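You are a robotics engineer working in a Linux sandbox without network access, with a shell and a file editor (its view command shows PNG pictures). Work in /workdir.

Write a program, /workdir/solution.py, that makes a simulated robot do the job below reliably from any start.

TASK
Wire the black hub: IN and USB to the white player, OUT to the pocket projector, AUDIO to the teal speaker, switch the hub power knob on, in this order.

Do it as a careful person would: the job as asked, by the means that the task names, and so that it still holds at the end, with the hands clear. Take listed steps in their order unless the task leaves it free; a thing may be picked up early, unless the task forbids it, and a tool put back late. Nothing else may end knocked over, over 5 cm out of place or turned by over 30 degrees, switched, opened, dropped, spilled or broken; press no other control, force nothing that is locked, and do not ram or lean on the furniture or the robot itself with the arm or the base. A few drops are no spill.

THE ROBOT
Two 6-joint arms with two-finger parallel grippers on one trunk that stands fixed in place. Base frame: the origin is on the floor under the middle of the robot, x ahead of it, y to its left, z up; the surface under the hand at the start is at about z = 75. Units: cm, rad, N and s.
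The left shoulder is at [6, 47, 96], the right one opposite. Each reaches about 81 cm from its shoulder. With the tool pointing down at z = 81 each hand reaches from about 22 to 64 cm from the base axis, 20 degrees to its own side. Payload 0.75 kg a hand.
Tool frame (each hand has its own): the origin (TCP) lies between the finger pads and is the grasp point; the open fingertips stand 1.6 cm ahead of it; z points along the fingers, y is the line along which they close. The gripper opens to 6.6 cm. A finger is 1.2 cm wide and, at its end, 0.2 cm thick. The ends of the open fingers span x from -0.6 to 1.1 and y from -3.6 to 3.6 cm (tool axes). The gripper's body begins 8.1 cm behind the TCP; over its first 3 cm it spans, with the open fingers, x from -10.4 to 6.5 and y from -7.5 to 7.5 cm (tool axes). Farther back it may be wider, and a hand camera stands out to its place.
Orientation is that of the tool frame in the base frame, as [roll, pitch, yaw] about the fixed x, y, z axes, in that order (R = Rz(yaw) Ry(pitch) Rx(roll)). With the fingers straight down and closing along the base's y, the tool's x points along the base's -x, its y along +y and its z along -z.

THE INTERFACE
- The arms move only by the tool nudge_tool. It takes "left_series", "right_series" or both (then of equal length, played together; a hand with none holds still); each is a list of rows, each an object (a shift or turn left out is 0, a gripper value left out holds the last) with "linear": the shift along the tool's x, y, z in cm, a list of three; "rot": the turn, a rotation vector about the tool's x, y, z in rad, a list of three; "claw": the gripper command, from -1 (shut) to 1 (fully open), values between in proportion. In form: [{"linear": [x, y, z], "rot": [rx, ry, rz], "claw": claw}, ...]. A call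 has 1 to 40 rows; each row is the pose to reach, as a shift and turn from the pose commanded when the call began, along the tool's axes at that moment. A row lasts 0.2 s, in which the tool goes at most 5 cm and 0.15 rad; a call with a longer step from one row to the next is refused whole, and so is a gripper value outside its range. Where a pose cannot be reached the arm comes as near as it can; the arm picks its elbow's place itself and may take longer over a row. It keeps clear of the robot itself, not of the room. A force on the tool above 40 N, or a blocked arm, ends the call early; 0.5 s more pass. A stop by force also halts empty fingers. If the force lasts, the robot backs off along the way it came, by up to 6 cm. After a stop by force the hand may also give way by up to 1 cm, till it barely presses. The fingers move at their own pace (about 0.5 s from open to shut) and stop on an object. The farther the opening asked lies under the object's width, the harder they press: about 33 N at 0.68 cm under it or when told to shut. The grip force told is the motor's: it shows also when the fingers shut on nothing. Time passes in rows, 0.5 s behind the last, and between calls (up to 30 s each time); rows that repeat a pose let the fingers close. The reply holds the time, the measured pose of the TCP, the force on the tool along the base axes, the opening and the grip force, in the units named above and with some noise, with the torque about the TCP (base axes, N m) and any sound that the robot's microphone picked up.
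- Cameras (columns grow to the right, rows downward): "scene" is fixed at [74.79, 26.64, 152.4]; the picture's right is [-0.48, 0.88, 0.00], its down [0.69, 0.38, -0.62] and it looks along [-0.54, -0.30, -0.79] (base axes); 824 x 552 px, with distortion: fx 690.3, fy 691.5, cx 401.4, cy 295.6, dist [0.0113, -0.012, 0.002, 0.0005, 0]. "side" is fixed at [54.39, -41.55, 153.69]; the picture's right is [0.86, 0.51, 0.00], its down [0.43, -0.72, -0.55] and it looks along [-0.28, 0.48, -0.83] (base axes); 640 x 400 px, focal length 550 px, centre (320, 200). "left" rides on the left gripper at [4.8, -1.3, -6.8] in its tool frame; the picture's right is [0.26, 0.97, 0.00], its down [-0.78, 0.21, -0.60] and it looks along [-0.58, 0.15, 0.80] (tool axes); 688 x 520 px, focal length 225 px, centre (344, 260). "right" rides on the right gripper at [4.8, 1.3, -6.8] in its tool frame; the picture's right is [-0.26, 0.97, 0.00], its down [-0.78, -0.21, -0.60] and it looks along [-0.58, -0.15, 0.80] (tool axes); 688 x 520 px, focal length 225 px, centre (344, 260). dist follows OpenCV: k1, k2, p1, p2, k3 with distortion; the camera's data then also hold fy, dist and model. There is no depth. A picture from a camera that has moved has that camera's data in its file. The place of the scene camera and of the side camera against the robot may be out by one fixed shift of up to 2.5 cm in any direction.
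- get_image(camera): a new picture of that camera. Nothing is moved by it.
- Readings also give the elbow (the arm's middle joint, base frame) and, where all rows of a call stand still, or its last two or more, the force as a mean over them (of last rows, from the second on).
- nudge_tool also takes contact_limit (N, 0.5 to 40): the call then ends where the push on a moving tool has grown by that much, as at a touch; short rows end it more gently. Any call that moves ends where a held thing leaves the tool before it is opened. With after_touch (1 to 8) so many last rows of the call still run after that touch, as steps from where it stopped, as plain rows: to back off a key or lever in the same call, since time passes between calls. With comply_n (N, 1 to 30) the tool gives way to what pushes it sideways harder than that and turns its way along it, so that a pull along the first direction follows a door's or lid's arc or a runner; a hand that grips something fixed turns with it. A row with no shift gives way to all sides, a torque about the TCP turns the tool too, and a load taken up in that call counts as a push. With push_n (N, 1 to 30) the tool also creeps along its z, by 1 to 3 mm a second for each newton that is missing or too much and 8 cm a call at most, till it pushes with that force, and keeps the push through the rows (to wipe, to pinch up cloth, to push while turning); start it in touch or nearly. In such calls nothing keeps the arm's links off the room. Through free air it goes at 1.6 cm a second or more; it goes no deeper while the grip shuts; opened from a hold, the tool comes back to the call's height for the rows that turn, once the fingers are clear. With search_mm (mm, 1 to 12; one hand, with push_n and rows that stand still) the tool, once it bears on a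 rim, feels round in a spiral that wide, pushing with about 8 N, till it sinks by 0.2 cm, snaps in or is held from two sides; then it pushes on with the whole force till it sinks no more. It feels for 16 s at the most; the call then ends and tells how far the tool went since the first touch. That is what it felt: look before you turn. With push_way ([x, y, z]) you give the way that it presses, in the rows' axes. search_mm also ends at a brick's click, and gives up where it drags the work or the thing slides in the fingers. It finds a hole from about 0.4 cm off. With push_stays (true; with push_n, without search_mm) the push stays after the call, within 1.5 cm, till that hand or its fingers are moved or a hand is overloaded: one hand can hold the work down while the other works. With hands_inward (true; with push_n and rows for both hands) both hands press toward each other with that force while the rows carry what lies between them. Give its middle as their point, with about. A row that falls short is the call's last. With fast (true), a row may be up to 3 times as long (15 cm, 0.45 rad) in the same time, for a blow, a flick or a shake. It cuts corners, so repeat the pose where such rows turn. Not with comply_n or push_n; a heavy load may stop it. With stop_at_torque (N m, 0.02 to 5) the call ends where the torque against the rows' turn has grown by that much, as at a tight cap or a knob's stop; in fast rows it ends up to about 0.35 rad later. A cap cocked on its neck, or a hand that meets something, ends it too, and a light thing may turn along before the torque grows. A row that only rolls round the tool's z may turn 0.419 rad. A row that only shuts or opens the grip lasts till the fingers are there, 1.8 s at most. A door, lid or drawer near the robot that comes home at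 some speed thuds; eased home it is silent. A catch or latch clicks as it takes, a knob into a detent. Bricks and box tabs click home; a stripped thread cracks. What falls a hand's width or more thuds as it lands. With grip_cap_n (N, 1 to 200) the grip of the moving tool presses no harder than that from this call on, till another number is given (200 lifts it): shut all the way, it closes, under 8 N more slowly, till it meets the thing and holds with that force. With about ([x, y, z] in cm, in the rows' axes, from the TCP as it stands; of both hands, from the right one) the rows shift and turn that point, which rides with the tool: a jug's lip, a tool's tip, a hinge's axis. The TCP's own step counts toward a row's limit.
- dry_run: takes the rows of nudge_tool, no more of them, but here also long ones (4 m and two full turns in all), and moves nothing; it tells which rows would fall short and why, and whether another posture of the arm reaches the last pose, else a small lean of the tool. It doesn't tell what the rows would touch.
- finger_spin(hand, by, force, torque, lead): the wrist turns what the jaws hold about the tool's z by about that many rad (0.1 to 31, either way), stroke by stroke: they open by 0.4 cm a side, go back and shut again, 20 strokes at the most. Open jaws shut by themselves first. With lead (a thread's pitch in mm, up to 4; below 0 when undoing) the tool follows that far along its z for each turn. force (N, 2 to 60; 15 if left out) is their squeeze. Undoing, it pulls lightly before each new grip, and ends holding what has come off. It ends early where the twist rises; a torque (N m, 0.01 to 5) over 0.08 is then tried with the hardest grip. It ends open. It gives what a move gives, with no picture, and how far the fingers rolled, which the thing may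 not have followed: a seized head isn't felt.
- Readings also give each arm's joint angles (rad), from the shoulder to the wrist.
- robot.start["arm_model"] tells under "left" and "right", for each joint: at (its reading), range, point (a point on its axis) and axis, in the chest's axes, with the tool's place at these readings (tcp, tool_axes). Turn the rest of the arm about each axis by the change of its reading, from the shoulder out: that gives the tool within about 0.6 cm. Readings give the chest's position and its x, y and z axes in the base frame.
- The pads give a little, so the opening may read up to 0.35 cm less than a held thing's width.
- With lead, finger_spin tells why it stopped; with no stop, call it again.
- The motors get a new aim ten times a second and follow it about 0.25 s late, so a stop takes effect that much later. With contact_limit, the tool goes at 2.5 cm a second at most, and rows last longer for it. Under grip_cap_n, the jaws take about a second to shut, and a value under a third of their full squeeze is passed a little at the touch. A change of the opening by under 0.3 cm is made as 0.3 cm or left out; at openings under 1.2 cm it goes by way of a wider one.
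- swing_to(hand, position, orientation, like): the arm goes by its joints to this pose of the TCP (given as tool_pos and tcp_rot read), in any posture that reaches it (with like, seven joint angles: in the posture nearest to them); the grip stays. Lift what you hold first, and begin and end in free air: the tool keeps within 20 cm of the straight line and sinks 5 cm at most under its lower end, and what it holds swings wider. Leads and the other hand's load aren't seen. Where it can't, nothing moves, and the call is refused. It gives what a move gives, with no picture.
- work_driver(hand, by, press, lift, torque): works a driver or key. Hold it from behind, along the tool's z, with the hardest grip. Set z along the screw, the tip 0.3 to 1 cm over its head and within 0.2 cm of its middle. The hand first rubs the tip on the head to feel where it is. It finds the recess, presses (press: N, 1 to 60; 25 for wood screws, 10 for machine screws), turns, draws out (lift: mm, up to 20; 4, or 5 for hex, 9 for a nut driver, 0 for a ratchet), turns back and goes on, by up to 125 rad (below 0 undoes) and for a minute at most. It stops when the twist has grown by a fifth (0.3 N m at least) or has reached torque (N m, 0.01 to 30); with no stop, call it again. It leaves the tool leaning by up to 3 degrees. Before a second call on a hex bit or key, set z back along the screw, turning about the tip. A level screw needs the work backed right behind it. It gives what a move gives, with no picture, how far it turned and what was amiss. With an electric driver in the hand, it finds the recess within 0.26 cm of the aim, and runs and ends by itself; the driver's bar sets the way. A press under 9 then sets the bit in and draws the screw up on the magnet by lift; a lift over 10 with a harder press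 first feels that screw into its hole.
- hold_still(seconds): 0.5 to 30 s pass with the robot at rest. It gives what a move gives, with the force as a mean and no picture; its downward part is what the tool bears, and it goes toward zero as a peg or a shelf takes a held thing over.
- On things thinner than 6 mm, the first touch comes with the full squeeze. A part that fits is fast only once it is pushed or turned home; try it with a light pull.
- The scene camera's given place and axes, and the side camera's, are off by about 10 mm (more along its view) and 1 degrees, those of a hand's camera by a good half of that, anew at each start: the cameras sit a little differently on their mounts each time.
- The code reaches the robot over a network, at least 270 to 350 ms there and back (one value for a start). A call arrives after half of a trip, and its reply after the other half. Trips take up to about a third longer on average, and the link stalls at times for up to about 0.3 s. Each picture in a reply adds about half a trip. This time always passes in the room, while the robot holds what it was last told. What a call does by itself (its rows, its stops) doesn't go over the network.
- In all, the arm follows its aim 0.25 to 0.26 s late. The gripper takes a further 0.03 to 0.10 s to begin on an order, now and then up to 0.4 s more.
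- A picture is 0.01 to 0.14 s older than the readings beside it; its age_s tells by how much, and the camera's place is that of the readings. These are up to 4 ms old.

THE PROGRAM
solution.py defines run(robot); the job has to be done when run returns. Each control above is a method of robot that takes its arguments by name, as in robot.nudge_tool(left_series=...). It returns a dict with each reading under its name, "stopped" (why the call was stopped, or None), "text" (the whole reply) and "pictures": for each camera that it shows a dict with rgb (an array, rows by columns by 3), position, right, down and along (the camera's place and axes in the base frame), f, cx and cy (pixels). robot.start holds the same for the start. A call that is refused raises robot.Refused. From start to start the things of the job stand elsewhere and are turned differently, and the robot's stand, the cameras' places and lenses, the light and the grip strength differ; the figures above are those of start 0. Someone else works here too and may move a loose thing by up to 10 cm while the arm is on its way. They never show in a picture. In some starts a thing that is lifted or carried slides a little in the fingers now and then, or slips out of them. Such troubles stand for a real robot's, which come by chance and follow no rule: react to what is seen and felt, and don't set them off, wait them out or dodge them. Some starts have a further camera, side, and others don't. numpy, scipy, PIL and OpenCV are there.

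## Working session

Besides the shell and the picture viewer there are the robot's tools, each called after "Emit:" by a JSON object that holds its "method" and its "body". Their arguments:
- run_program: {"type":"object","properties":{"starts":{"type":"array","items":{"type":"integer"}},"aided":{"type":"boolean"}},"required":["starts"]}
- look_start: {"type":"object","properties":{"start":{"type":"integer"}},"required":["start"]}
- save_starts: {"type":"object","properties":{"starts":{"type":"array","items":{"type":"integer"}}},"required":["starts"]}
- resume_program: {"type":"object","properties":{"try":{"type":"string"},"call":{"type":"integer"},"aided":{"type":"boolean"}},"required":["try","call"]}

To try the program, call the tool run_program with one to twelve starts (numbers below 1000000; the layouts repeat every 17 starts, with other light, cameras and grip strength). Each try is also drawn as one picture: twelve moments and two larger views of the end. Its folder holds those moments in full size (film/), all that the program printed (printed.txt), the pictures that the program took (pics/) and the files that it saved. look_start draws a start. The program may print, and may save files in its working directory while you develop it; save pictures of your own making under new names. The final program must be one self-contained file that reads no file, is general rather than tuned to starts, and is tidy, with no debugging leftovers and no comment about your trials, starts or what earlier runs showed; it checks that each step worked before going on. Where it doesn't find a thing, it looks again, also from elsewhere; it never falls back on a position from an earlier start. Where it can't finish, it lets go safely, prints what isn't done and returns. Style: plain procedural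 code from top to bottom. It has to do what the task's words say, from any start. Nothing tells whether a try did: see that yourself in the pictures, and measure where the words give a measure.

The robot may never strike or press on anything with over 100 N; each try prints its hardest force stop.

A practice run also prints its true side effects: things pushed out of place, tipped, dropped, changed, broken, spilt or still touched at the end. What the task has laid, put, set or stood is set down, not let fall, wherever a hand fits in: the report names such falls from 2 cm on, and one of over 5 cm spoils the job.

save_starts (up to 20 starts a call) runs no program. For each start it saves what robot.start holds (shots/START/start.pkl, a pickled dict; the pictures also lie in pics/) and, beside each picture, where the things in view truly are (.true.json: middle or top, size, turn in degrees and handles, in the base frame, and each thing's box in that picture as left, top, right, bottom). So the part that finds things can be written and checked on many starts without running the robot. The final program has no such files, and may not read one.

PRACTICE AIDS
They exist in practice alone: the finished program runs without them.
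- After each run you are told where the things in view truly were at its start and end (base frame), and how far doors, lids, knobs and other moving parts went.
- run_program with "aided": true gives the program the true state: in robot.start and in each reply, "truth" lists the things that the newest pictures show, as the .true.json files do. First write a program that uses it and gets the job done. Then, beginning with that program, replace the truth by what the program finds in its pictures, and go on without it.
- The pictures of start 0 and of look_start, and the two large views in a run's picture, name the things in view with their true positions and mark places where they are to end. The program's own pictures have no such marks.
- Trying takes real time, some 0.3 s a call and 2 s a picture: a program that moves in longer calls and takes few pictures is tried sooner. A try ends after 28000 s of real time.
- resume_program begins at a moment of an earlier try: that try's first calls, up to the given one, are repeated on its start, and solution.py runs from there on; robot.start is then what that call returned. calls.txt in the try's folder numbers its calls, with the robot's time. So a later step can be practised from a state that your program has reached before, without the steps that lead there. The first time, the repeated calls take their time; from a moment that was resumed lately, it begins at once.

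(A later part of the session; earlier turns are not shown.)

```bash
cd /workdir && cp -r src src_bak_034 && python3 fin.py && sed -n 1,420p solution.py
```

```text
unused top set()
rings UNDEFINED {'sections'}
unread fields set()
1431 lines; longest 119
"""Wire the hub to the player, the projector and the speaker, then switch it on.

All places are in the board frame (cm): x = 0 is the devices' socket face and x runs into
them, y = 0 is the hub's middle and y runs to the left, z = 0 is the table top.
"""
from contextlib import suppress
from functools import cache
from itertools import product
from types import SimpleNamespace

import cv2
import numpy as np
from scipy.optimize import lsq_linear
from scipy.spatial.transform import Rotation

HANDS = ("left", "right")
SIDE = {"left": 1, "right": -1}
OTHER = {"left": "right", "right": "left"}
X, Y, Z = np.eye(3)
TABLE_HEIGHT = 75.0
FULL_OPENING = 6.6

# Sockets: printed word, y, letter height, ink (1 light, -1 dark), height of the device.
SOCKETS = {
    "hub USB": ("USB", 7.5, 0.95, 1, 6.2),
    "hub IN": ("IN", 2.5, 0.95, 1, 6.2),
    "hub OUT": ("OUT", -2.5, 0.95, 1, 6.2),
    "hub AUDIO": ("AUDIO", -7.5, 0.88, 1, 6.2),
    "player USB": ("USB", 21.7, 0.95, -1, 6.2),
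    "player VIDEO": ("VIDEO", 16.3, 0.9, -1, 6.2),
    "projector VIDEO": ("VIDEO", -17.5, 0.9, -1, 6.2),
    "speaker AUDIO": ("AUDIO", -30.53, 0.88, 1, 6.8),
}
SOCKET_Z = 4.6
# The job in its order: each lead's colour and its two sockets.
WIRING = (("red", "hub IN", "player VIDEO"), ("white", "hub USB", "player USB"),
          ("blue", "hub OUT", "projector VIDEO"), ("green", "hub AUDIO", "speaker AUDIO"))

S = SimpleNamespace()


class Trouble(Exception):
    """A step that could not be done."""


class Miss(Trouble):
    """An attempt that failed and may be made again."""


def turn(vector):
    return cv2.Rodrigues(np.asarray(vector, float))[0]


def turn_of(matrix):
    return Rotation.from_matrix(matrix).as_rotvec()


def norm(vector):
    return float(np.linalg.norm(vector))


def wrap(angle):
    return (angle + np.pi) % (2 * np.pi) - np.pi


def tool_axes(heading=0.0, tilt=0.0, lean=0.0):
    """Fingers down, tilted ahead along the heading, the wrist leaning to its right."""
    return turn(heading * Z) @ turn(lean * X) @ turn(-tilt * Y) @ np.diag([-1.0, 1.0, -1.0])


# ---------------------------------------------------------------- arms

JOINTS = [0, 1, 3, 4, 5, 6]
# How far each joint stays behind its command when it rises, and when it falls (rad).
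LAG_UP = np.array([3.0, 8.0, 10.0, 1.5, 2.0, 3.0]) / 1000
LAG_DOWN = np.array([-2.5, -19.0, -4.0, -2.0, -6.0, -3.0]) / 1000
# How far the arm hangs below its command at rest.
SAG = np.array([0, 12.0, 6.0, 0, 0, 0]) / 1000
SLACK = np.array([0.6, 0.5, 0.8, 2.0, 2.0, 4.0]) / 1000
STIFFNESS = np.array([63.0, 210.0, 220.0, 60.0, 110.0, 11.0])
WAIST_TORQUE = 6.9
REACH = 59.2


def read_pose(reply, hand):
    return (np.array(reply[hand + "_tool_pos"], float),
            Rotation.from_euler("xyz", reply[hand + "_tcp_rot"]).as_matrix())


def load_arm(start, hand):
    model = start["arm_model"][hand]
    chest, axes = np.array(start["chest position"]), np.array(start["chest axes"]).T
    spin = np.array(model["axis"])[JOINTS] @ axes.T
    p, R = read_pose(start, hand)
    picture = start["pictures"][hand]
    limits = np.array(model["range"])[JOINTS].T + [[0.04], [-0.04]]
    limits[:, 3], limits[0, 4] = (-2, 2), 0.2
    return SimpleNamespace(
        at=np.array(model["at"])[JOINTS], limits=limits,
        points=chest + np.array(model["point"])[JOINTS] @ axes.T,
        axes=spin / np.linalg.norm(spin, axis=1)[:, None], tcp=p, tool=R,
        eye=R.T @ (picture["position"] - p), eye_axes=R.T @ picture_axes(picture),
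        q=np.array(model["at"])[JOINTS], command=(p, R), unsure=0, opening=start[hand + "_opening"])


def picture_axes(picture):
    return Rotation.from_matrix(np.array([picture[k] for k in ("right", "down", "along")]).T).as_matrix()


def forward(hand, q):
    """Tool pose, joint points and joint axes in the base frame."""
    arm = S.arm[hand]
    R, shift, points, axes = np.eye(3), np.zeros(3), [], []
    for point, axis, angle in zip(arm.points, arm.axes, q - arm.at):
        points.append(R @ point + shift)
        axes.append(R @ axis)
        R = R @ turn(axis * angle)
        shift = points[-1] - R @ point
    return R @ arm.tcp + shift, R @ arm.tool, np.array(points), np.array(axes)


def jacobian(point, points, axes):
    return np.vstack([np.cross(axes, point - points).T, axes.T])


def inverse(hand, p, R, q, limits=None):
    """Joint angles near q for a base frame pose, or the best within the limits; None where there are none."""
    for _ in range(40):
        now_p, now_R, points, axes = forward(hand, q)
        rates, miss = jacobian(now_p, points, axes), np.r_[p - now_p, turn_of(R @ now_R.T)]
        step = np.linalg.solve(rates, miss) if limits is None else lsq_linear(rates, miss, tuple(limits - q), "bvls").x
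        size = np.abs(step).max()
        q = q + step * min(1.0, 0.35 / max(size, 1e-9))
        if size < 1e-4:
            return q
    return None


def errors_of(hand):
    """This arm's joint offsets and camera mount errors, as calibrated so far."""
    first = 4 + 12 * HANDS.index(hand)
    return S.fit[first:first + 6], S.fit[first + 6:first + 9], S.fit[first + 9:first + 12]


def to_board(p, R):
    back = turn(-S.fit[3] * Z)
    return back @ (p - S.fit[:3]), back @ R


def to_base(p, R):
    ahead = turn(S.fit[3] * Z)
    return ahead @ np.asarray(p, float) + S.fit[:3], ahead @ R


def tool_pose(hand, q=None):
    """Where the tool truly is, in the board frame."""
    q = S.arm[hand].q if q is None else q
    return to_board(*forward(hand, q + errors_of(hand)[0])[:2])


def joints_for(hand, p, R, near):
    """Joint readings for a board frame pose; the tool is tilted where the wrist would else be too straight."""
    offsets = errors_of(hand)[0]
    q = inverse(hand, *to_base(p, R), near + offsets, S.arm[hand].limits + offsets)
    if q is None:
        raise Miss(f"the {hand} hand does not reach {np.round(p, 1)}")
    return q - offsets


def stretch(hand, p, R):
    """Distance from the shoulder to the wrist at this tool pose."""
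    arm = S.arm[hand]
    p, R = to_base(p, R)
    return norm(p + R @ arm.tool.T @ (arm.points[4] - arm.tcp) - arm.points[1])


def within_reach(hand, p, R, limit):
    """The pose, drawn toward the shoulder as far as the arm's length asks."""
    p = np.asarray(p, float)
    shoulder = to_board(S.arm[hand].points[1], R)[0]
    for _ in range(4):
        way = (shoulder - p) * [1, 1, 0]
        p = p + way / norm(way) * max(0, stretch(hand, p, R) - limit)
    return p, R


def reaches(hand, p, R):
    """Whether the arm gets to this pose from its usual posture, with room in every joint."""
    if stretch(hand, p, R) > REACH:
        return False
    arm = S.arm[hand]
    q, (p0, R0) = arm.at, tool_pose(hand, arm.at)
    for share in (0.25, 0.5, 0.75, 1):
        pose = within_reach(hand, p0 + (p - p0) * share, turn(turn_of(R @ R0.T) * share) @ R0, REACH)
        q = inverse(hand, *to_base(*pose), q)
        if q is None:
            return False
    q = q - errors_of(hand)[0]
    return bool((q > arm.limits[0] + 0.07).all() and (q < arm.limits[1] - 0.07).all())


def take_readings(reply):
    for hand in HANDS:
        arm = S.arm[hand]
        angles = np.array(reply[hand + "_joint angles"])[JOINTS]
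        q = inverse(hand, *read_pose(reply, hand), angles)
        arm.q = angles if q is None else q
        arm.opening = reply[hand + "_opening"]
    S.reply = reply
    S.snapped = S.snapped or "snap" in reply["text"]


def commanded_joints(hand):
    arm = S.arm[hand]
    q = inverse(hand, *arm.command, arm.q)
    return arm.q if q is None else q


def row_poses(hand, aims):
    """The poses of these joint aims, with more between them where a row would be too long."""
    done, waiting = [commanded_joints(hand)], list(aims)
    while waiting:
        (p0, R0), (p, R) = forward(hand, done[-1])[:2], forward(hand, waiting[0])[:2]
        if norm(p - p0) > 4.8 or norm(turn_of(R @ R0.T)) > 0.145 or np.abs(waiting[0] - done[-1]).max() > 0.3:
            waiting.insert(0, (done[-1] + waiting[0]) / 2)
        else:
            done.append(waiting.pop(0))
    return [forward(hand, q)[:2] for q in done[1:]]


def send(hand, aims, opening=None):
    """Play joint aims as rows; True if they ran to their end."""
    arm, poses = S.arm[hand], row_poses(hand, aims)
    for first in range(0, len(poses), 40):
        (p0, R0), part = arm.command, poses[first:first + 40]
        rows = [{"linear": (R0.T @ (p - p0)).tolist(), "rot": turn_of(R0.T @ R).tolist()} for p, R in part]
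        if opening is not None:
            rows[0]["claw"] = float(np.clip(2 * opening / FULL_OPENING - 1, -1, 1))
        take_readings(S.robot.nudge_tool(**{hand + "_series": rows}))
        arm.command = part[-1]
        if S.reply["stopped"] or "out of reach" in S.reply["text"]:
            arm.command, arm.unsure = forward(hand, arm.q + SAG)[:2], 5
            return False
    return True


def aims_along(hand, poses, step):
    """Joint aims that lead the tool straight through the poses in spite of friction, and the angles reached."""
    arm = S.arm[hand]
    (p0, R0), path = tool_pose(hand), [arm.q]
    for p, R in poses:
        shift, spin = np.asarray(p, float) - p0, turn_of(R @ R0.T)
        count = int(np.ceil(max(norm(shift) / step, norm(spin) / 0.1, 1e-6)))
        for k in range(1, count + 1):
            pose = within_reach(hand, p0 + shift * k / count, turn(spin * k / count) @ R0, REACH + 0.6)
            path.append(joints_for(hand, *pose, path[-1]))
        p0, R0 = np.asarray(p, float), R
    lag, aims, anchor = commanded_joints(hand) - arm.q, [], arm.q
    for before, q in zip(path, path[1:]):
        going = np.abs(q - anchor) > SLACK
        wanted = np.where(going, np.where(q > anchor, LAG_UP, LAG_DOWN), lag)
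        anchor = np.where(going, q, anchor)
        if not aims or np.abs(wanted - lag).max() > 0.012:
            aims.append((before + (q - before) * (0.5 if aims else 0.0)) + lag + 0.7 * (wanted - lag))
        lag = wanted
        aims.append(q + lag)
    return aims, path[-1]


def move(hand, poses, step=3.0, opening=None):
    """Go straight through the poses; True if nothing stopped the hand."""
    arm = S.arm[hand]
    aims, end = aims_along(hand, poses, step)
    if not send(hand, aims, opening):
        return False
    if arm.unsure:
        # After a stop the commanded pose is known only roughly; where the next moves end tells it.
        arm.command = forward(hand, aims[-1] + (arm.q - end) * arm.unsure / 6)[:2]
        arm.unsure -= 1
    return True


def glide(hand, p, R, way, distances, touch=-1):
    """Close in on the pose along one direction, steering out the drift; returns the aim's correction."""
    correction = np.zeros(3)
    for k, distance in enumerate(distances):
        target = p - way * distance
        aims, _ = aims_along(hand, [(target + correction, R)], 1.0)
        if not send(hand, aims[:-1] + [creeping_aim(hand, target + correction, R, way)]):
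            raise Miss(f"the {hand} hand was stopped")
        error = tool_pose(hand)[0] - target
        if distance < touch:
            error -= way * (error @ way)
        correction = np.clip(correction - (0.6 if k else 0.4) * error, -1, 1)
    return correction


def creeping_aim(hand, p, R, way, force=0.0, point=None):
    """Joint aims for a pose reached along this way, pushing along it at that point."""
    q = joints_for(hand, p, R, S.arm[hand].q)
    rising = np.clip((joints_for(hand, p + 0.1 * way, R, q) - q) / 0.001, -1, 1)
    _, _, points, axes = forward(hand, q + errors_of(hand)[0])
    levers = jacobian(to_base(p if point is None else point, R)[0], points, axes)[:3].T @ turn(S.fit[3] * Z) / 100
    torque = levers @ way * force
    # What the first joint cannot give is made up by leaning the push toward the arm's own line.
    excess = torque[0] - np.clip(torque[0], -WAIST_TORQUE, WAIST_TORQUE)
    if excess:
        torque -= levers[:, 1] * excess / levers[0, 1]
    return q + (LAG_UP + LAG_DOWN + (LAG_UP - LAG_DOWN) * rising) / 2 + torque / STIFFNESS


def grip(hand, opening):
    send(hand, [commanded_joints(hand)], opening)
    return S.arm[hand].opening


# ---------------------------------------------------------------- the board's lettering

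def arc(x, y, rx, ry, first, last):
    return [(x + rx * np.cos(a), y + ry * np.sin(a)) for a in np.radians(np.linspace(first, last, 13))]


# Bold letters, 100 units high: advance and pen strokes.
GLYPHS = {
    "A": (105, [[(11, -9), (50, 98), (55, 98), (94, -9)], [(28, 33), (77, 33)]]),
    "B": (105, [[(20, -9), (20, 109)], [(20, 92)] + arc(60, 72, 22, 20, 90, -90) + [(20, 52)],
                arc(62, 30, 26, 22, 90, -90) + [(20, 8)]]),
    "D": (105, [[(20, -9), (20, 109)], [(20, 92)] + arc(50, 50, 38, 42, 90, -90) + [(20, 8)]]),
    "E": (97, [[(20, -9), (20, 109)], [(20, 92), (80, 92)], [(20, 51), (76, 51)], [(20, 8), (83, 8)]]),
    "F": (89, [[(20, -9), (20, 109)], [(20, 92), (76, 92)], [(20, 48), (74, 48)]]),
    "I": (40, [[(20, -9), (20, 109)]]),
    "N": (105, [[(19, -9), (19, 109)], [(86, -9), (86, 109)], [(22, 100), (83, 0)]]),
    "O": (113, [arc(56.5, 50, 40, 43, 0, 180) + arc(56.5, 50, 40, 43, 180, 360)]),
    "S": (97, [arc(48, 73, 30, 20, 15, 250) + arc(49, 28, 32, 21, 70, -168)]),
    "T": (89, [[(10, 92), (79, 92)], [(44.5, 92), (44.5, -9)]]),
    "U": (105, [[(19, 109)] + arc(52.5, 39, 33.5, 32, 180, 360) + [(86, 109)]]),
    "V": (97, [[(9, 109), (46, 3), (51, 3), (88, 109)]]),
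}
MARGIN = 45


def make_label(word, middle, down, height, ink):
    """A printed word: its bitmap, the boxes round its letters and where its pixels lie."""
    width = sum(GLYPHS[letter][0] for letter in word) + 2 * MARGIN
    bitmap, x, letters = np.zeros((100 + 2 * MARGIN, width), np.uint8), MARGIN, []
    for letter in word:
        advance, strokes = GLYPHS[letter]
        for stroke in strokes:
            line = [((x + u - 0.5) * 8, (MARGIN + 99.5 - v) * 8) for u, v in stroke]
            cv2.polylines(bitmap, [np.int32(line)], False, 255, 17, cv2.LINE_AA, 3)
        if letter != "I":
            letters.append((x - 12, x + advance + 12))
        x += advance
    bitmap[:MARGIN - 1] = bitmap[MARGIN + 101:] = 0
    axes = np.array([-Y, down]) * height / 100
    return SimpleNamespace(
        bitmap=cv2.GaussianBlur(np.float32(bitmap) * ink, (0, 0), 2), letters=letters,
        word=[(MARGIN - 20, width - MARGIN + 20)], axes=axes, facing=np.cross(down, -Y),
        corner=np.array(middle) - (np.array(bitmap.shape[::-1]) - 1) / 2 @ axes)


def make_labels():
    labels = [make_label("OFF", (6.665, 3.057, 6.2), -X, 0.923, 1),
              make_label("ON", (6.675, -2.716, 6.2), -X, 0.94, 1)]
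    for word, y, height, ink, top in SOCKETS.values():
        labels.append(make_label(word, (0, y + 0.007, SOCKET_Z - 2), -Z, height, ink))
        narrow = 0.977 if word in ("USB", "OUT") else 1
        labels.append(make_label(word, (0.86, y + 0.01, top), -X, height * narrow, ink))
    return labels


def project(camera, points):
    local = (np.asarray(points, float) - camera.p) @ camera.R
    return local[..., :2] / np.maximum(local[..., 2:], 1e-3) * camera.f + camera.centre


def shifted(camera, change):
    return SimpleNamespace(**{**vars(camera), "p": camera.p + change[:3], "R": turn(change[3:]) @ camera.R})


def best_match(grey, template, mask, corner, reach):
    """Score and sub-pixel shift of the masked template near its expected corner."""
    size, count = np.array(template.shape[::-1]), float(mask.sum())
    low, high = np.maximum(corner - reach, 0), np.minimum(corner + size + reach, grey.shape[::-1])
    if count < 45 or (high - low < size + 3).any():
        return 0, None
    window = grey[low[1]:high[1], low[0]:high[0]]
    window = window - window.mean()
    template = (template - (template * mask).sum() / count) * mask
    total = cv2.matchTemplate(window, mask, cv2.TM_CCORR)
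    spread = cv2.matchTemplate(window * window, mask, cv2.TM_CCORR) - total ** 2 / count
    score = cv2.matchTemplate(window, template / (norm(template) + 1e-9), cv2.TM_CCORR)
    score /= np.sqrt(np.maximum(spread, 0) + 4 * count)
    _, best, _, (i, j) = cv2.minMaxLoc(score)
    if not (0 < i < score.shape[1] - 1 and 0 < j < score.shape[0] - 1):
        return 0, None
    z = score[j - 1:j + 2, i - 1:i + 2].astype(float)
    slope = np.array([z[1, 2] - z[1, 0], z[2, 1] - z[0, 1]]) / 2
    twist = (z[2, 2] + z[0, 0] - z[0, 2] - z[2, 0]) / 4
    bend = np.array([[z[1, 2] + z[1, 0] - 2 * z[1, 1], twist], [twist, z[2, 1] + z[0, 1] - 2 * z[1, 1]]])
    if np.linalg.det(bend) < 1e-5:
        return 0, None
    return best, low - corner + [i, j] + np.clip(-np.linalg.solve(bend, slope), -1, 1)


def match_lettering(grey, camera, reach, whole_words, least):
    """Pairs of a point on the board and the pixel where its word or letter is seen, best first."""
    found = []
    for label in S.labels:
        rows, columns = label.bitmap.shape
        outline = np.float32([(0, 0), (columns - 1, 0), (columns - 1, rows - 1), (0, rows - 1)])
        points = label.corner + outline @ label.axes
        sight, pixels = camera.p - points.mean(0), project(camera, points)
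        low, high = np.floor(pixels.min(0)).astype(int) - 3, np.ceil(pixels.max(0)).astype(int) + 4
        if (sight @ label.facing < 0.15 * norm(sight) or (high - low).max() > 400
                or ((points - camera.p) @ camera.R[:, 2]).min() < 2
                or (high < 0).any() or (low > grey.shape[::-1]).any()):
            continue
        warp = cv2.getPerspectiveTransform(outline, np.float32((pixels - low) * 3 + 1))
        drawn = cv2.warpPerspective(label.bitmap, warp, tuple((high - low) * 3))
```

```bash
cd /workdir && sed -n 421,830p solution.py
```

```text
        drawn = cv2.GaussianBlur(drawn, (0, 0), 2.2)[1::3, 1::3]
        for left, right in label.word if whole_words else label.letters:
            top, bottom = MARGIN - 25, MARGIN + 125
            box = label.corner + np.array([(left, top), (right, top), (right, bottom), (left, bottom)]) @ label.axes
            quad = project(camera, box)
            a, b = np.floor(quad.min(0)).astype(int), np.ceil(quad.max(0)).astype(int) + 1
            template = drawn[a[1] - low[1]:b[1] - low[1], a[0] - low[0]:b[0] - low[0]]
            mask = cv2.fillConvexPoly(np.zeros(template.shape, np.float32), np.int32((quad - a) * 8), 1, 8, 3)
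            score, shift = best_match(grey, template, mask, a, reach)
            if score > least:
                found.append((score, box.mean(0), project(camera, box.mean(0)) + shift))
    found.sort(key=lambda match: -match[0])
    return np.array([match[1] for match in found]), np.array([match[2] for match in found])


def pixel_jacobian(camera, points):
    """How the points' pixels change with the camera's shift and turn."""
    sight = points - camera.p
    local = sight @ camera.R
    rates = np.zeros((len(points), 2, 3))
    rates[:, 0, 0] = rates[:, 1, 1] = camera.f / local[:, 2]
    rates[:, :, 2] = -camera.f * local[:, :2] / local[:, 2:] ** 2
    rates = rates @ camera.R.T
    return np.concatenate([-rates, np.cross(rates, sight[:, None])], 2)


def fit_camera(guess, trust, points, pixels, noise):
    """The camera pose that explains the matches, its information matrix and the pixel errors."""
    change = np.zeros(6)
    for k in range(10):
        camera = shifted(guess, change)
        miss, rates = pixels - project(camera, points), pixel_jacobian(camera, points)
        weight = 1 / (1 + (miss ** 2).sum(1) / (2 * noise * max(1, 2.0 ** (5 - k))) ** 2) / noise ** 2
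        information = np.einsum("n,nij,nik->jk", weight, rates, rates)
        change += np.linalg.solve(information + trust, np.einsum("n,nij,ni->j", weight, rates, miss) - trust @ change)
    camera = shifted(guess, change)
    return camera, information, np.linalg.norm(pixels - project(camera, points), axis=1)


def register(rgb, guess, doubt):
    """True camera pose from the lettering, with its information matrix; None if too little shows."""
    grey = np.float32(rgb) @ np.float32([0.3, 0.5, 0.2])
    trust = np.linalg.inv(doubt)
    spread = np.sqrt(np.diag(doubt))
    reach = int(np.clip(3 * guess.f * (spread[:3].max() / max(guess.p[2], 10) + spread[3:].max()), 5, 130))
    best = (5 if reach < 12 else 11, None, None)
    for point, pixel in list(zip(*match_lettering(grey, guess, reach, True, 0.55)))[:8]:
        camera = fit_camera(guess, trust, point[None], pixel[None], 1)[0]
        for near, words, least, noise in ((min(reach, 12), True, 0.6, 1.5), (4, True, 0.65, 0.7),
                                          (3, False, 0.75, 0.4), (2, False, 0.78, 0.2)):
            points, pixels = match_lettering(grey, camera, near, words, least)
            if not len(points):
                break
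            camera, information, miss = fit_camera(guess, trust, points, pixels, noise)
        else:
            if (miss < 0.6).sum() > best[0]:
                best = (miss < 0.6).sum(), camera, information
        if best[1] is not None and (reach < 12 or best[0] > 24):
            break
    return best[1:]


# ---------------------------------------------------------------- calibration

# Fitted: the board's place and turn; for each arm six joint offsets and its camera's shift and turn.
ARM_DOUBT = [0.02, 0.012, 0.012, 0.07, 0.05, 0.05, 0.6, 0.6, 0.6, 0.01, 0.01, 0.01]
FIT_DOUBT = np.array([10, 10, 1.0, 0.08] + 2 * ARM_DOUBT)
PICTURE_NOISE = np.diag(np.array([0.025] * 3 + [0.0012] * 3) ** 2)


def camera_at(hand, q):
    """The hand camera's pose in the board frame, and how it depends on the fitted values."""
    arm = S.arm[hand]
    offsets, shift, spin = errors_of(hand)
    p, R, points, axes = forward(hand, q + offsets)
    eye = p + R @ (arm.eye + shift)
    rates, first = np.zeros((6, len(S.fit))), 4 + 12 * HANDS.index(hand)
    rates[:3, :3] = -np.eye(3)
    rates[:, 3] = -np.r_[np.cross(Z, eye - S.fit[:3]), Z]
    rates[:, first:first + 6] = jacobian(eye, points, axes)
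    rates[:3, first + 6:first + 9] = rates[3:, first + 9:first + 12] = R
    return (*to_board(eye, R @ turn(spin) @ arm.eye_axes), np.kron(np.eye(2), turn(-S.fit[3] * Z)) @ rates)


def calibrate():
    """Fit the board's place and the arms' errors to all sightings of the lettering."""
    for _ in range(3):
        total, pull = np.diag(FIT_DOUBT ** -2.0), (S.guess - S.fit) / FIT_DOUBT ** 2
        for hand, q, camera, weight in S.sightings:
            p, R, rates = camera_at(hand, q)
            miss = np.r_[camera.p - p, turn_of(camera.R @ R.T)]
            if len(S.sightings) > 8:
                weight = weight / max(1, np.sqrt(miss @ weight @ miss / 20))
            total += rates.T @ weight @ rates
            pull += rates.T @ weight @ miss
        S.doubt = np.linalg.inv(total)
        S.fit = S.fit + S.doubt @ pull


def look(hand):
    """Take a picture; any lettering in it improves the calibration."""
    picture = S.robot.get_image(camera=hand)["pictures"][hand]
    arm = S.arm[hand]
    R = picture_axes(picture) @ arm.eye_axes.T
    q = inverse(hand, picture["position"] - R @ arm.eye, R, arm.q)
    arm.q = arm.q if q is None else q
    p, R, rates = camera_at(hand, arm.q)
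    view = SimpleNamespace(p=p, R=R, f=picture["f"], centre=np.array([picture["cx"], picture["cy"]]),
                           shades=cv2.GaussianBlur(np.float32(picture["rgb"]), (0, 0), 0.55), maps={}, leads=None)
    seen, information = register(picture["rgb"], view, rates @ S.doubt @ rates.T + 16 * PICTURE_NOISE)
    if seen is not None:
        weight = information @ np.linalg.inv(np.eye(6) + PICTURE_NOISE @ information)
        S.sightings.append((hand, arm.q, SimpleNamespace(p=seen.p, R=seen.R), weight))
        calibrate()
        view.p, view.R, _ = camera_at(hand, arm.q)
    return view


# ---------------------------------------------------------------- survey

def look_at(hand, target, distance, R, opening=None):
    """A picture with the target in the open part of the view, short of the fingertips."""
    p = np.asarray(target, float) - R @ (S.arm[hand].eye + distance * np.array([-0.12, 0, 1]))
    move(hand, [within_reach(hand, p, R, REACH - 1)], opening=opening)
    return look(hand)


def park(hand):
    """Up and to the hand's own side, clear of the work and of the other arm."""
    p, R = tool_pose(hand)
    move(hand, [((p[0], p[1], max(p[2], 16)), R), to_board(np.array([24, 36 * SIDE[hand], 100.0]), tool_axes())])


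def find_board(hand):
    """Look over the table from one place after another till the lettering shows."""
    for x, y in ((48, 6), (46, 18), (38, 6), (46, -4), (56, 14), (38, 26)):
        if not S.sightings:
            S.guess[:2] = S.fit[:2] = x, (y - 4) * SIDE[hand]
        look_at(hand, to_board(np.array([x, y * SIDE[hand], 80.0]), np.eye(3))[0], 28, tool_axes(0, 0.3), 2.0)
        if any(sighting[0] == hand for sighting in S.sightings):
            return
    raise Trouble(f"the {hand} hand's camera does not find the hub")


def survey(hand):
    """Views of the lettering from varied postures calibrate this arm and its camera."""
    find_board(hand)
    side = SIDE[hand]
    for y, distance, heading, tilt, lean in ((9, 21, 0, 0.45, 0), (10, 18, -0.8, 0.3, 0), (7, 17, 0.7, 0.35, -0.1),
                                             (14, 18, 0, 0, -0.4), (16, 16, 0, 0.6, 0.3), (6, 15, -0.3, 0.55, 0),
                                             (19, 16, 0.1, 0.1, 0)):
        look_at(hand, (1, y * side, 5.5), distance, tool_axes(heading * side, tilt, lean * side))
    if sum(sighting[0] == hand for sighting in S.sightings) < 4:
        raise Trouble(f"the {hand} hand's camera sees too little of the lettering")


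# ---------------------------------------------------------------- finding plugs

# A plug's own frame: the origin is the middle of its body's front face, x runs along the nose.
# One that gets no nearer to its socket than rim has missed the opening; one that is home lies at x = sunk.
VIDEO_PLUG = SimpleNamespace(width=2.0, height=1.2, nose=0.9, rim=0.72, sunk=0.0, flat=True)
USB_PLUG = SimpleNamespace(width=1.7, height=1.1, nose=0.9, rim=0.72, sunk=0.0, flat=True)
AUDIO_PLUG = SimpleNamespace(width=1.2, height=1.2, nose=1.4, rim=0.85, sunk=0.06, flat=False)
LEADS = {"red": VIDEO_PLUG, "white": USB_PLUG, "blue": VIDEO_PLUG, "green": AUDIO_PLUG}
BODY = 3.4
# The mounting board, the row of devices and the knob, as lowest and highest corners.
FIXTURES = np.array([[(-1.1, -35.6, 0), (9, 25.6, 1.6)], [(0, -25, 0), (7.5, 24.6, 6.2)],
                     [(0, -34.6, 0), (7.5, -25, 6.8)], [(3.9, -1.2, 0), (6.4, 1.2, 7.8)]])
CELL = 0.15
GRID = np.stack(np.meshgrid(np.arange(-32, 6, CELL), np.arange(-46, 52, CELL), [0], indexing="ij"), -1)[:, :, 0]
# How far a fit may shift a plug along its own axes (cm) and turn it about them (rad).
LYING = (0.5, 0.5, 0.03, 0.015, 0.015, 0.2)
ANYHOW = (0.7, 0.7, 0.7, 0.4, 0.4, 0.3)
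SWELL = 0.5


def socket_at(name):
    return np.array([0, SOCKETS[name][1], SOCKET_Z])


def seated_box(name):
    return socket_at(name) - (4.4, 1.0, 0.6), socket_at(name) + (0, 1.0, 0.6)


def heading_of(R):
    return float(np.arctan2(R[1, 0], R[0, 0]))


def middle_of(plug):
    return plug.p - plug.R[:, 0] * BODY / 2


def clearest(plugs):
    return max(plugs, key=lambda plug: plug.support)


def box_corners(low, high):
    return np.array([(x, y, z) for x in (low[0], high[0]) for y in (low[1], high[1]) for z in (low[2], high[2])])


def rings(*sections):
    angles = np.linspace(0, 2 * np.pi, 32, endpoint=False)
    return np.array([(x, radius * np.cos(a), radius * np.sin(a)) for x, radius in sections for a in angles])


def plug_shape(colour):
    """Convex point sets: the body, the strain relief, and the parts that only hide their outline."""
    lead, edge, bloom = LEADS[colour], 0.21, 0.01
    if lead.flat:
        half = np.array([0, lead.width, lead.height]) / 2 - edge + bloom
        ball = rings(*[(edge * np.cos(a), edge * np.sin(a)) for a in np.linspace(0, np.pi, 7)])[::2]
        body = (box_corners(-half - BODY * X, half)[:, None] + ball).reshape(-1, 3)
    else:
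        radius = lead.width / 2 + bloom
        body = rings((0, radius - 0.07), (-0.07, radius), (0.07 - BODY, radius), (-BODY, radius - 0.07))
    parts = [body, rings((-BODY, 0.443), (-BODY - 1, 0.31)), rings((-BODY - 1, 0.25), (-BODY - 1.8, 0.4))]
    # A bright metal nose cannot be told from a white body.
    return parts + [box_corners((-0.1, -0.62, -0.27), (lead.nose, 0.62, 0.27))] * (colour == "white")


def colour_map(view, colour):
    """How much each pixel has the lead's colour, from 0 to 1."""
    r, g, b = view.shades.transpose(2, 0, 1)
    if colour == "red":
        level = (np.minimum(r - 4 * g + 3 * b, 0.8 * (r - np.maximum(g, b))) / (r + 25) - 0.08) / 0.22
    elif colour == "blue":
        level = (b - np.maximum(r, g)) / (b + 25) / 0.25
    elif colour == "green":
        level = (g - np.maximum(r, b)) / (g + 25) / 0.3
    else:
        low, high = np.minimum(np.minimum(r, g), b), np.maximum(np.maximum(r, g), b)
        level = np.minimum((low - 35) / 40, (low / (high + 1) - 0.42) / 0.25)
    return np.clip(level, 0, 1)


def loose_map(view, colour):
    """The colour map without the table's sheen, the devices and the plugs that are in."""
    level = colour_map(view, colour)
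    if colour == "white":
        low, size = view.shades.min(2), int(3.2 * view.f / max(view.p[2] - 1, 5))
        sheen = cv2.morphologyEx(low, cv2.MORPH_OPEN, np.ones((size, size), np.uint8))
        level = np.clip(np.minimum((low - np.maximum(sheen + 12, 45)) / np.clip(140 - 0.6 * sheen, 25, 60),
                                   (low / (view.shades.max(2) + 1) - 0.58) / 0.2), 0, 1)
    for box in list(FIXTURES[1:]) + [seated_box(name) for name in S.done]:
        corners = box_corners(*box)
        corners = np.linspace(corners, corners[np.arange(8) ^ 2], 12).reshape(-1, 3)
        corners = corners[(corners - view.p) @ view.R[:, 2] > 1]
        if len(corners) > 2:
            cv2.fillConvexPoly(level, cv2.convexHull(np.int32(project(view, corners))), 0)
    return level


def sample(image, pixels, outside=0.0):
    pixels = np.float32(pixels)
    return cv2.remap(image, pixels[..., 0], pixels[..., 1], cv2.INTER_LINEAR, borderValue=outside)


def clutter(views, points):
    """The share of these points at which all the pictures show some lead."""
    for view in views:
        if view.leads is None:
            view.leads = np.max([loose_map(view, colour) for colour in LEADS], 0)
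    return float(np.min([sample(view.leads, project(view, points[None])) for view in views], 0).mean())


def plug_outline(view, colour, p, R):
    """Points of the plug that lie on its outline in the picture, and the outward normals there."""
    parts = [part @ R.T + p for part in S.shapes[colour]]
    parts = [part[cv2.convexHull(np.float32(project(view, part)), returnPoints=False).ravel()] for part in parts]
    hulls = [project(view, part) for part in parts]
    sides = [np.roll(hull, -1, 0) - hull for hull in hulls]
    lengths = [np.linalg.norm(side, axis=1) + 1e-9 for side in sides]
    normals = [side[:, ::-1] * (1, -1) / length[:, None] for side, length in zip(sides, lengths)]
    outline = []
    for k in (0, 1):
        ends = np.cumsum(lengths[k])
        along = np.linspace(0, ends[-1], int(np.clip(ends[-1] / 1.5, 8, 140)), endpoint=False)
        i = np.searchsorted(ends, along)
        share = ((ends[i] - along) / lengths[k][i])[:, None]
        points = parts[k][i] * share + np.roll(parts[k], -1, 0)[i] * (1 - share)
        pixels = project(view, points)[:, None]
        outside = np.min([((pixels - hulls[j]) * normals[j]).sum(2).max(1) for j in range(len(parts)) if j != k], 0)
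        outline.append(np.hstack([points, normals[k][i]])[outside > 1])
    return np.hsplit(np.vstack(outline), [3])


def edge_offsets(view, coloured, pixels, normals, reach):
    """How far out along each normal the plug ends, and how clear that edge is."""
    steps = np.arange(-reach - 1.5, reach + 1.6, 0.5)
    spots, steps = pixels[:, None] + steps[:, None] * normals[:, None], steps[3:-3]
    own, shade = sample(coloured, spots, 0.5), sample(view.shades, spots)
    jump = np.linalg.norm(shade[:, 2:-4] - shade[:, 4:-2], axis=2) / np.sqrt(shade[:, 3:-3].mean(2) + 15)
    strength = 0.7 * (own[:, :-6] - own[:, 6:]) + 0.6 * np.tanh(jump / 2) * np.minimum(2 * own[:, :-6], 1)
    best = np.argmax(strength * (1 - 0.4 * (steps / reach) ** 2), 1)
    peak = (jump ** 4 + 1e-6) * (np.abs(steps - steps[best, None]) < 1.1)
    offsets = peak @ steps / peak.sum(1)
    edges = pixels + offsets[:, None] * normals
    inside = ((edges > 3) & (edges < np.array(coloured.shape[::-1]) - 4)).all(1)
    return offsets, np.clip(3 * strength[np.arange(len(best)), best] - 0.9, 0, 1) * inside


def fit_plug(views, colour, p, R, doubt, reach, pivot=BODY / 2):
    """The plug's pose near (p, R) that fits its outline in the pictures, and the share that fits."""
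    for view in views:
        if colour not in view.maps:
            view.maps[colour] = colour_map(view, colour)
    # Fitted: the shift, the turn, and by how many pixels light and shade swell the outline.
    middle, change = p - R[:, 0] * pivot, np.zeros(7)
    trust = np.diag(np.r_[doubt, SWELL] ** -2.0)
    plug = SimpleNamespace(p=p, R=R, support=0.0)
    for near in (reach, reach, reach, 0.7 * reach, 0.5 * reach, 0.3 * reach, 0, 0, 0):
        near, rows = max(2, round(near)), []
        for view in views:
            if (middle_of(plug) - view.p) @ view.R[:, 2] < 4.5:
                return SimpleNamespace(p=p, R=R, support=0.0)
            points, normals = plug_outline(view, colour, plug.p, plug.R)
            pixels = project(view, points) + change[6] * normals
            rates = -np.einsum("ni,nij->nj", normals, pixel_jacobian(view, points)[..., :3])
            rows.append(np.column_stack([*edge_offsets(view, view.maps[colour], pixels, normals, near), rates @ R,
                                         np.cross(points - middle - R @ change[:3], rates) @ R, np.ones(len(rates))]))
        rows = np.vstack(rows)
        miss, clear, rates, step = rows[:, 0], rows[:, 1], rows[:, 2:], np.zeros(7)
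        for spread in (0.6 * near, 0.4 * near, 0.25 * near):
            weight = clear / (1 + ((miss - rates @ step) / spread) ** 2) ** 2 / (0.5 * near) ** 2
            step = np.linalg.solve(rates.T * weight @ rates + trust, rates.T * weight @ miss - trust @ change)
        change += step
        plug.R = R @ turn(change[3:6])
        plug.p = middle + R @ change[:3] + plug.R[:, 0] * pivot
        plug.support = float(np.mean(clear * (np.abs(miss - rates @ step) < 0.9)))
    return plug


def fit_with_cord(views, colour, middle, R, doubt, reach):
    """A fit whose support also counts the cord, which tells the plug's rear from its nose."""
    plug, cord = fit_plug(views, colour, middle + R[:, 0] * BODY / 2, R, doubt, reach), []
    for view in views:
        line = project(view, plug.p - np.outer(BODY + np.linspace(1.4, 2.6, 6), plug.R[:, 0]))
        way, radius = line[-1] - line[0], 0.22 * view.f / norm(plug.p - view.p)
        normals = np.repeat([(1, -1), (-1, 1)], 6, 0) * way[::-1] / (norm(way) + 1e-6)
        pixels = np.tile(line, (2, 1)) + radius * normals
        cord.append(edge_offsets(view, view.maps[colour], pixels, normals, min(round(radius) + 1, 8))[1])
    plug.support *= 0.65 + 0.35 * np.mean(cord)
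    plug.on_table = doubt is LYING
    return plug


def plug_stencils(colour, heading):
    """Top view weights for the body's footprint, and for the cord behind and the gap ahead."""
    lead, span = LEADS[colour], np.arange(-30, 31) * CELL
    along = span[:, None] * np.cos(heading) + span * np.sin(heading)
    across = np.abs(span * np.cos(heading) - span[:, None] * np.sin(heading))
    half, beside = lead.width / 2, np.abs(along) < BODY / 2 - 0.2
    nose = lead.nose if colour == "white" else 0
    areas = (beside & (across < half - 0.2), beside & (across > half + 0.15) & (across < half + 0.6),
             (along < -BODY / 2 - 0.2) & (along > -BODY / 2 - 0.7) & (across > 0.6) & (across < half + 0.3),
             (along < -BODY / 2 - 0.2) & (along > -BODY / 2 - 2.2) & (across < 0.2),
             (along > BODY / 2 + nose + 0.5) & (along < BODY / 2 + nose + 1.6) & (across < 0.4))
    body, flanks, shoulders, cord, ahead = (np.float32(area / area.sum()) for area in areas)
    return 0.75 * body - 0.8 * flanks - 0.15 * shoulders, 0.25 * cord - 0.25 * ahead


def plug_near(views, colour, middle, heading):
    """The plug that the first picture shows about here: flat on the table, else propped up or on its side."""
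    lead, reach = LEADS[colour], np.clip(0.4 * views[0].f / norm(middle - views[0].p), 4, 7)
    frames = [turn((heading + flip) * Z) for flip in (0, np.pi)]
    lying = clearest(fit_with_cord(views, colour, middle - R[:, 0] * back, R, LYING, reach)
                     for R in frames for back in (0, 0.55))
    if lying.support > 0.8 or len(views) == 1:
        return lying
    ray = middle - views[0].p
    middles = middle + np.arange(0, 5, 0.2)[:, None] * ray / ray[2]
    footprint = np.array([(x, y * lead.width, 0) for x in np.linspace(-1.6, 1.6, 9) for y in (-0.45, -0.2, 0.2, 0.45)])
    cover = sample(views[1].maps[colour], project(views[1], middles[:, None] + footprint @ frames[0].T)).mean(1)
    middle = middles[cover > cover.max() - 0.04].mean(0)
    frames = [R @ turn(pitch * Y) @ turn(roll * X) for R in frames for pitch in (0, 0.45, -0.45)
              for roll in ((0, 1, -1) if lead.flat else (0,))]
    propped = clearest(fit_with_cord(views, colour, middle, R, ANYHOW, reach + 2) for R in frames)
    return propped if propped.support > lying.support + 0.1 and middle_of(propped)[2] > 0.4 else lying


def find_plugs(views, colour):
    """Loose plugs of this colour in the pictures, the clearest first."""
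    lead, coloured = LEADS[colour], loose_map(views[0], colour)
    inset = 0.2 if lead.flat else 0.4
    low, middle, high = (sample(coloured, project(views[0], GRID + z * Z)) for z in (inset, 0.5, lead.height - inset))
    headings = np.radians(np.arange(0, 360, 10))
    scores = np.array([cv2.filter2D(np.minimum(low, high), -1, body) + cv2.filter2D(middle, -1, ends)
                       for body, ends in (plug_stencils(colour, heading) for heading in headings)])
    best, plugs = scores.max(0), []
    for _ in range(4):
        i, j = np.unravel_index(best.argmax(), best.shape)
        if best[i, j] < 0.33:
            break
        plugs.append(plug_near(views, colour, GRID[i, j] + lead.height / 2 * Z, headings[scores[:, i, j].argmax()]))
        cv2.circle(best, (int(j), int(i)), int(1.6 / CELL), 0, -1)
    plugs.sort(key=lambda plug: -plug.support)
    return [plug for k, plug in enumerate(plugs) if all(apart(plug, better) for better in plugs[:k])]


def apart(plug, other):
    offset = other.R.T @ (middle_of(plug) - other.p)
    return np.hypot(offset[1], offset[2]) > 0.9 or not -BODY - 2.5 < offset[0] < 1.5


# ---------------------------------------------------------------- planning a grip

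PAD = np.array([0.3, 0, 1.15])
TILTS = np.radians([25, 30, 35, 18, 10, 40])
# Places for the pads, measured back from the body's front face, the best first.
BACKS = (1.5, 2.0, 1.15, 2.5)
```

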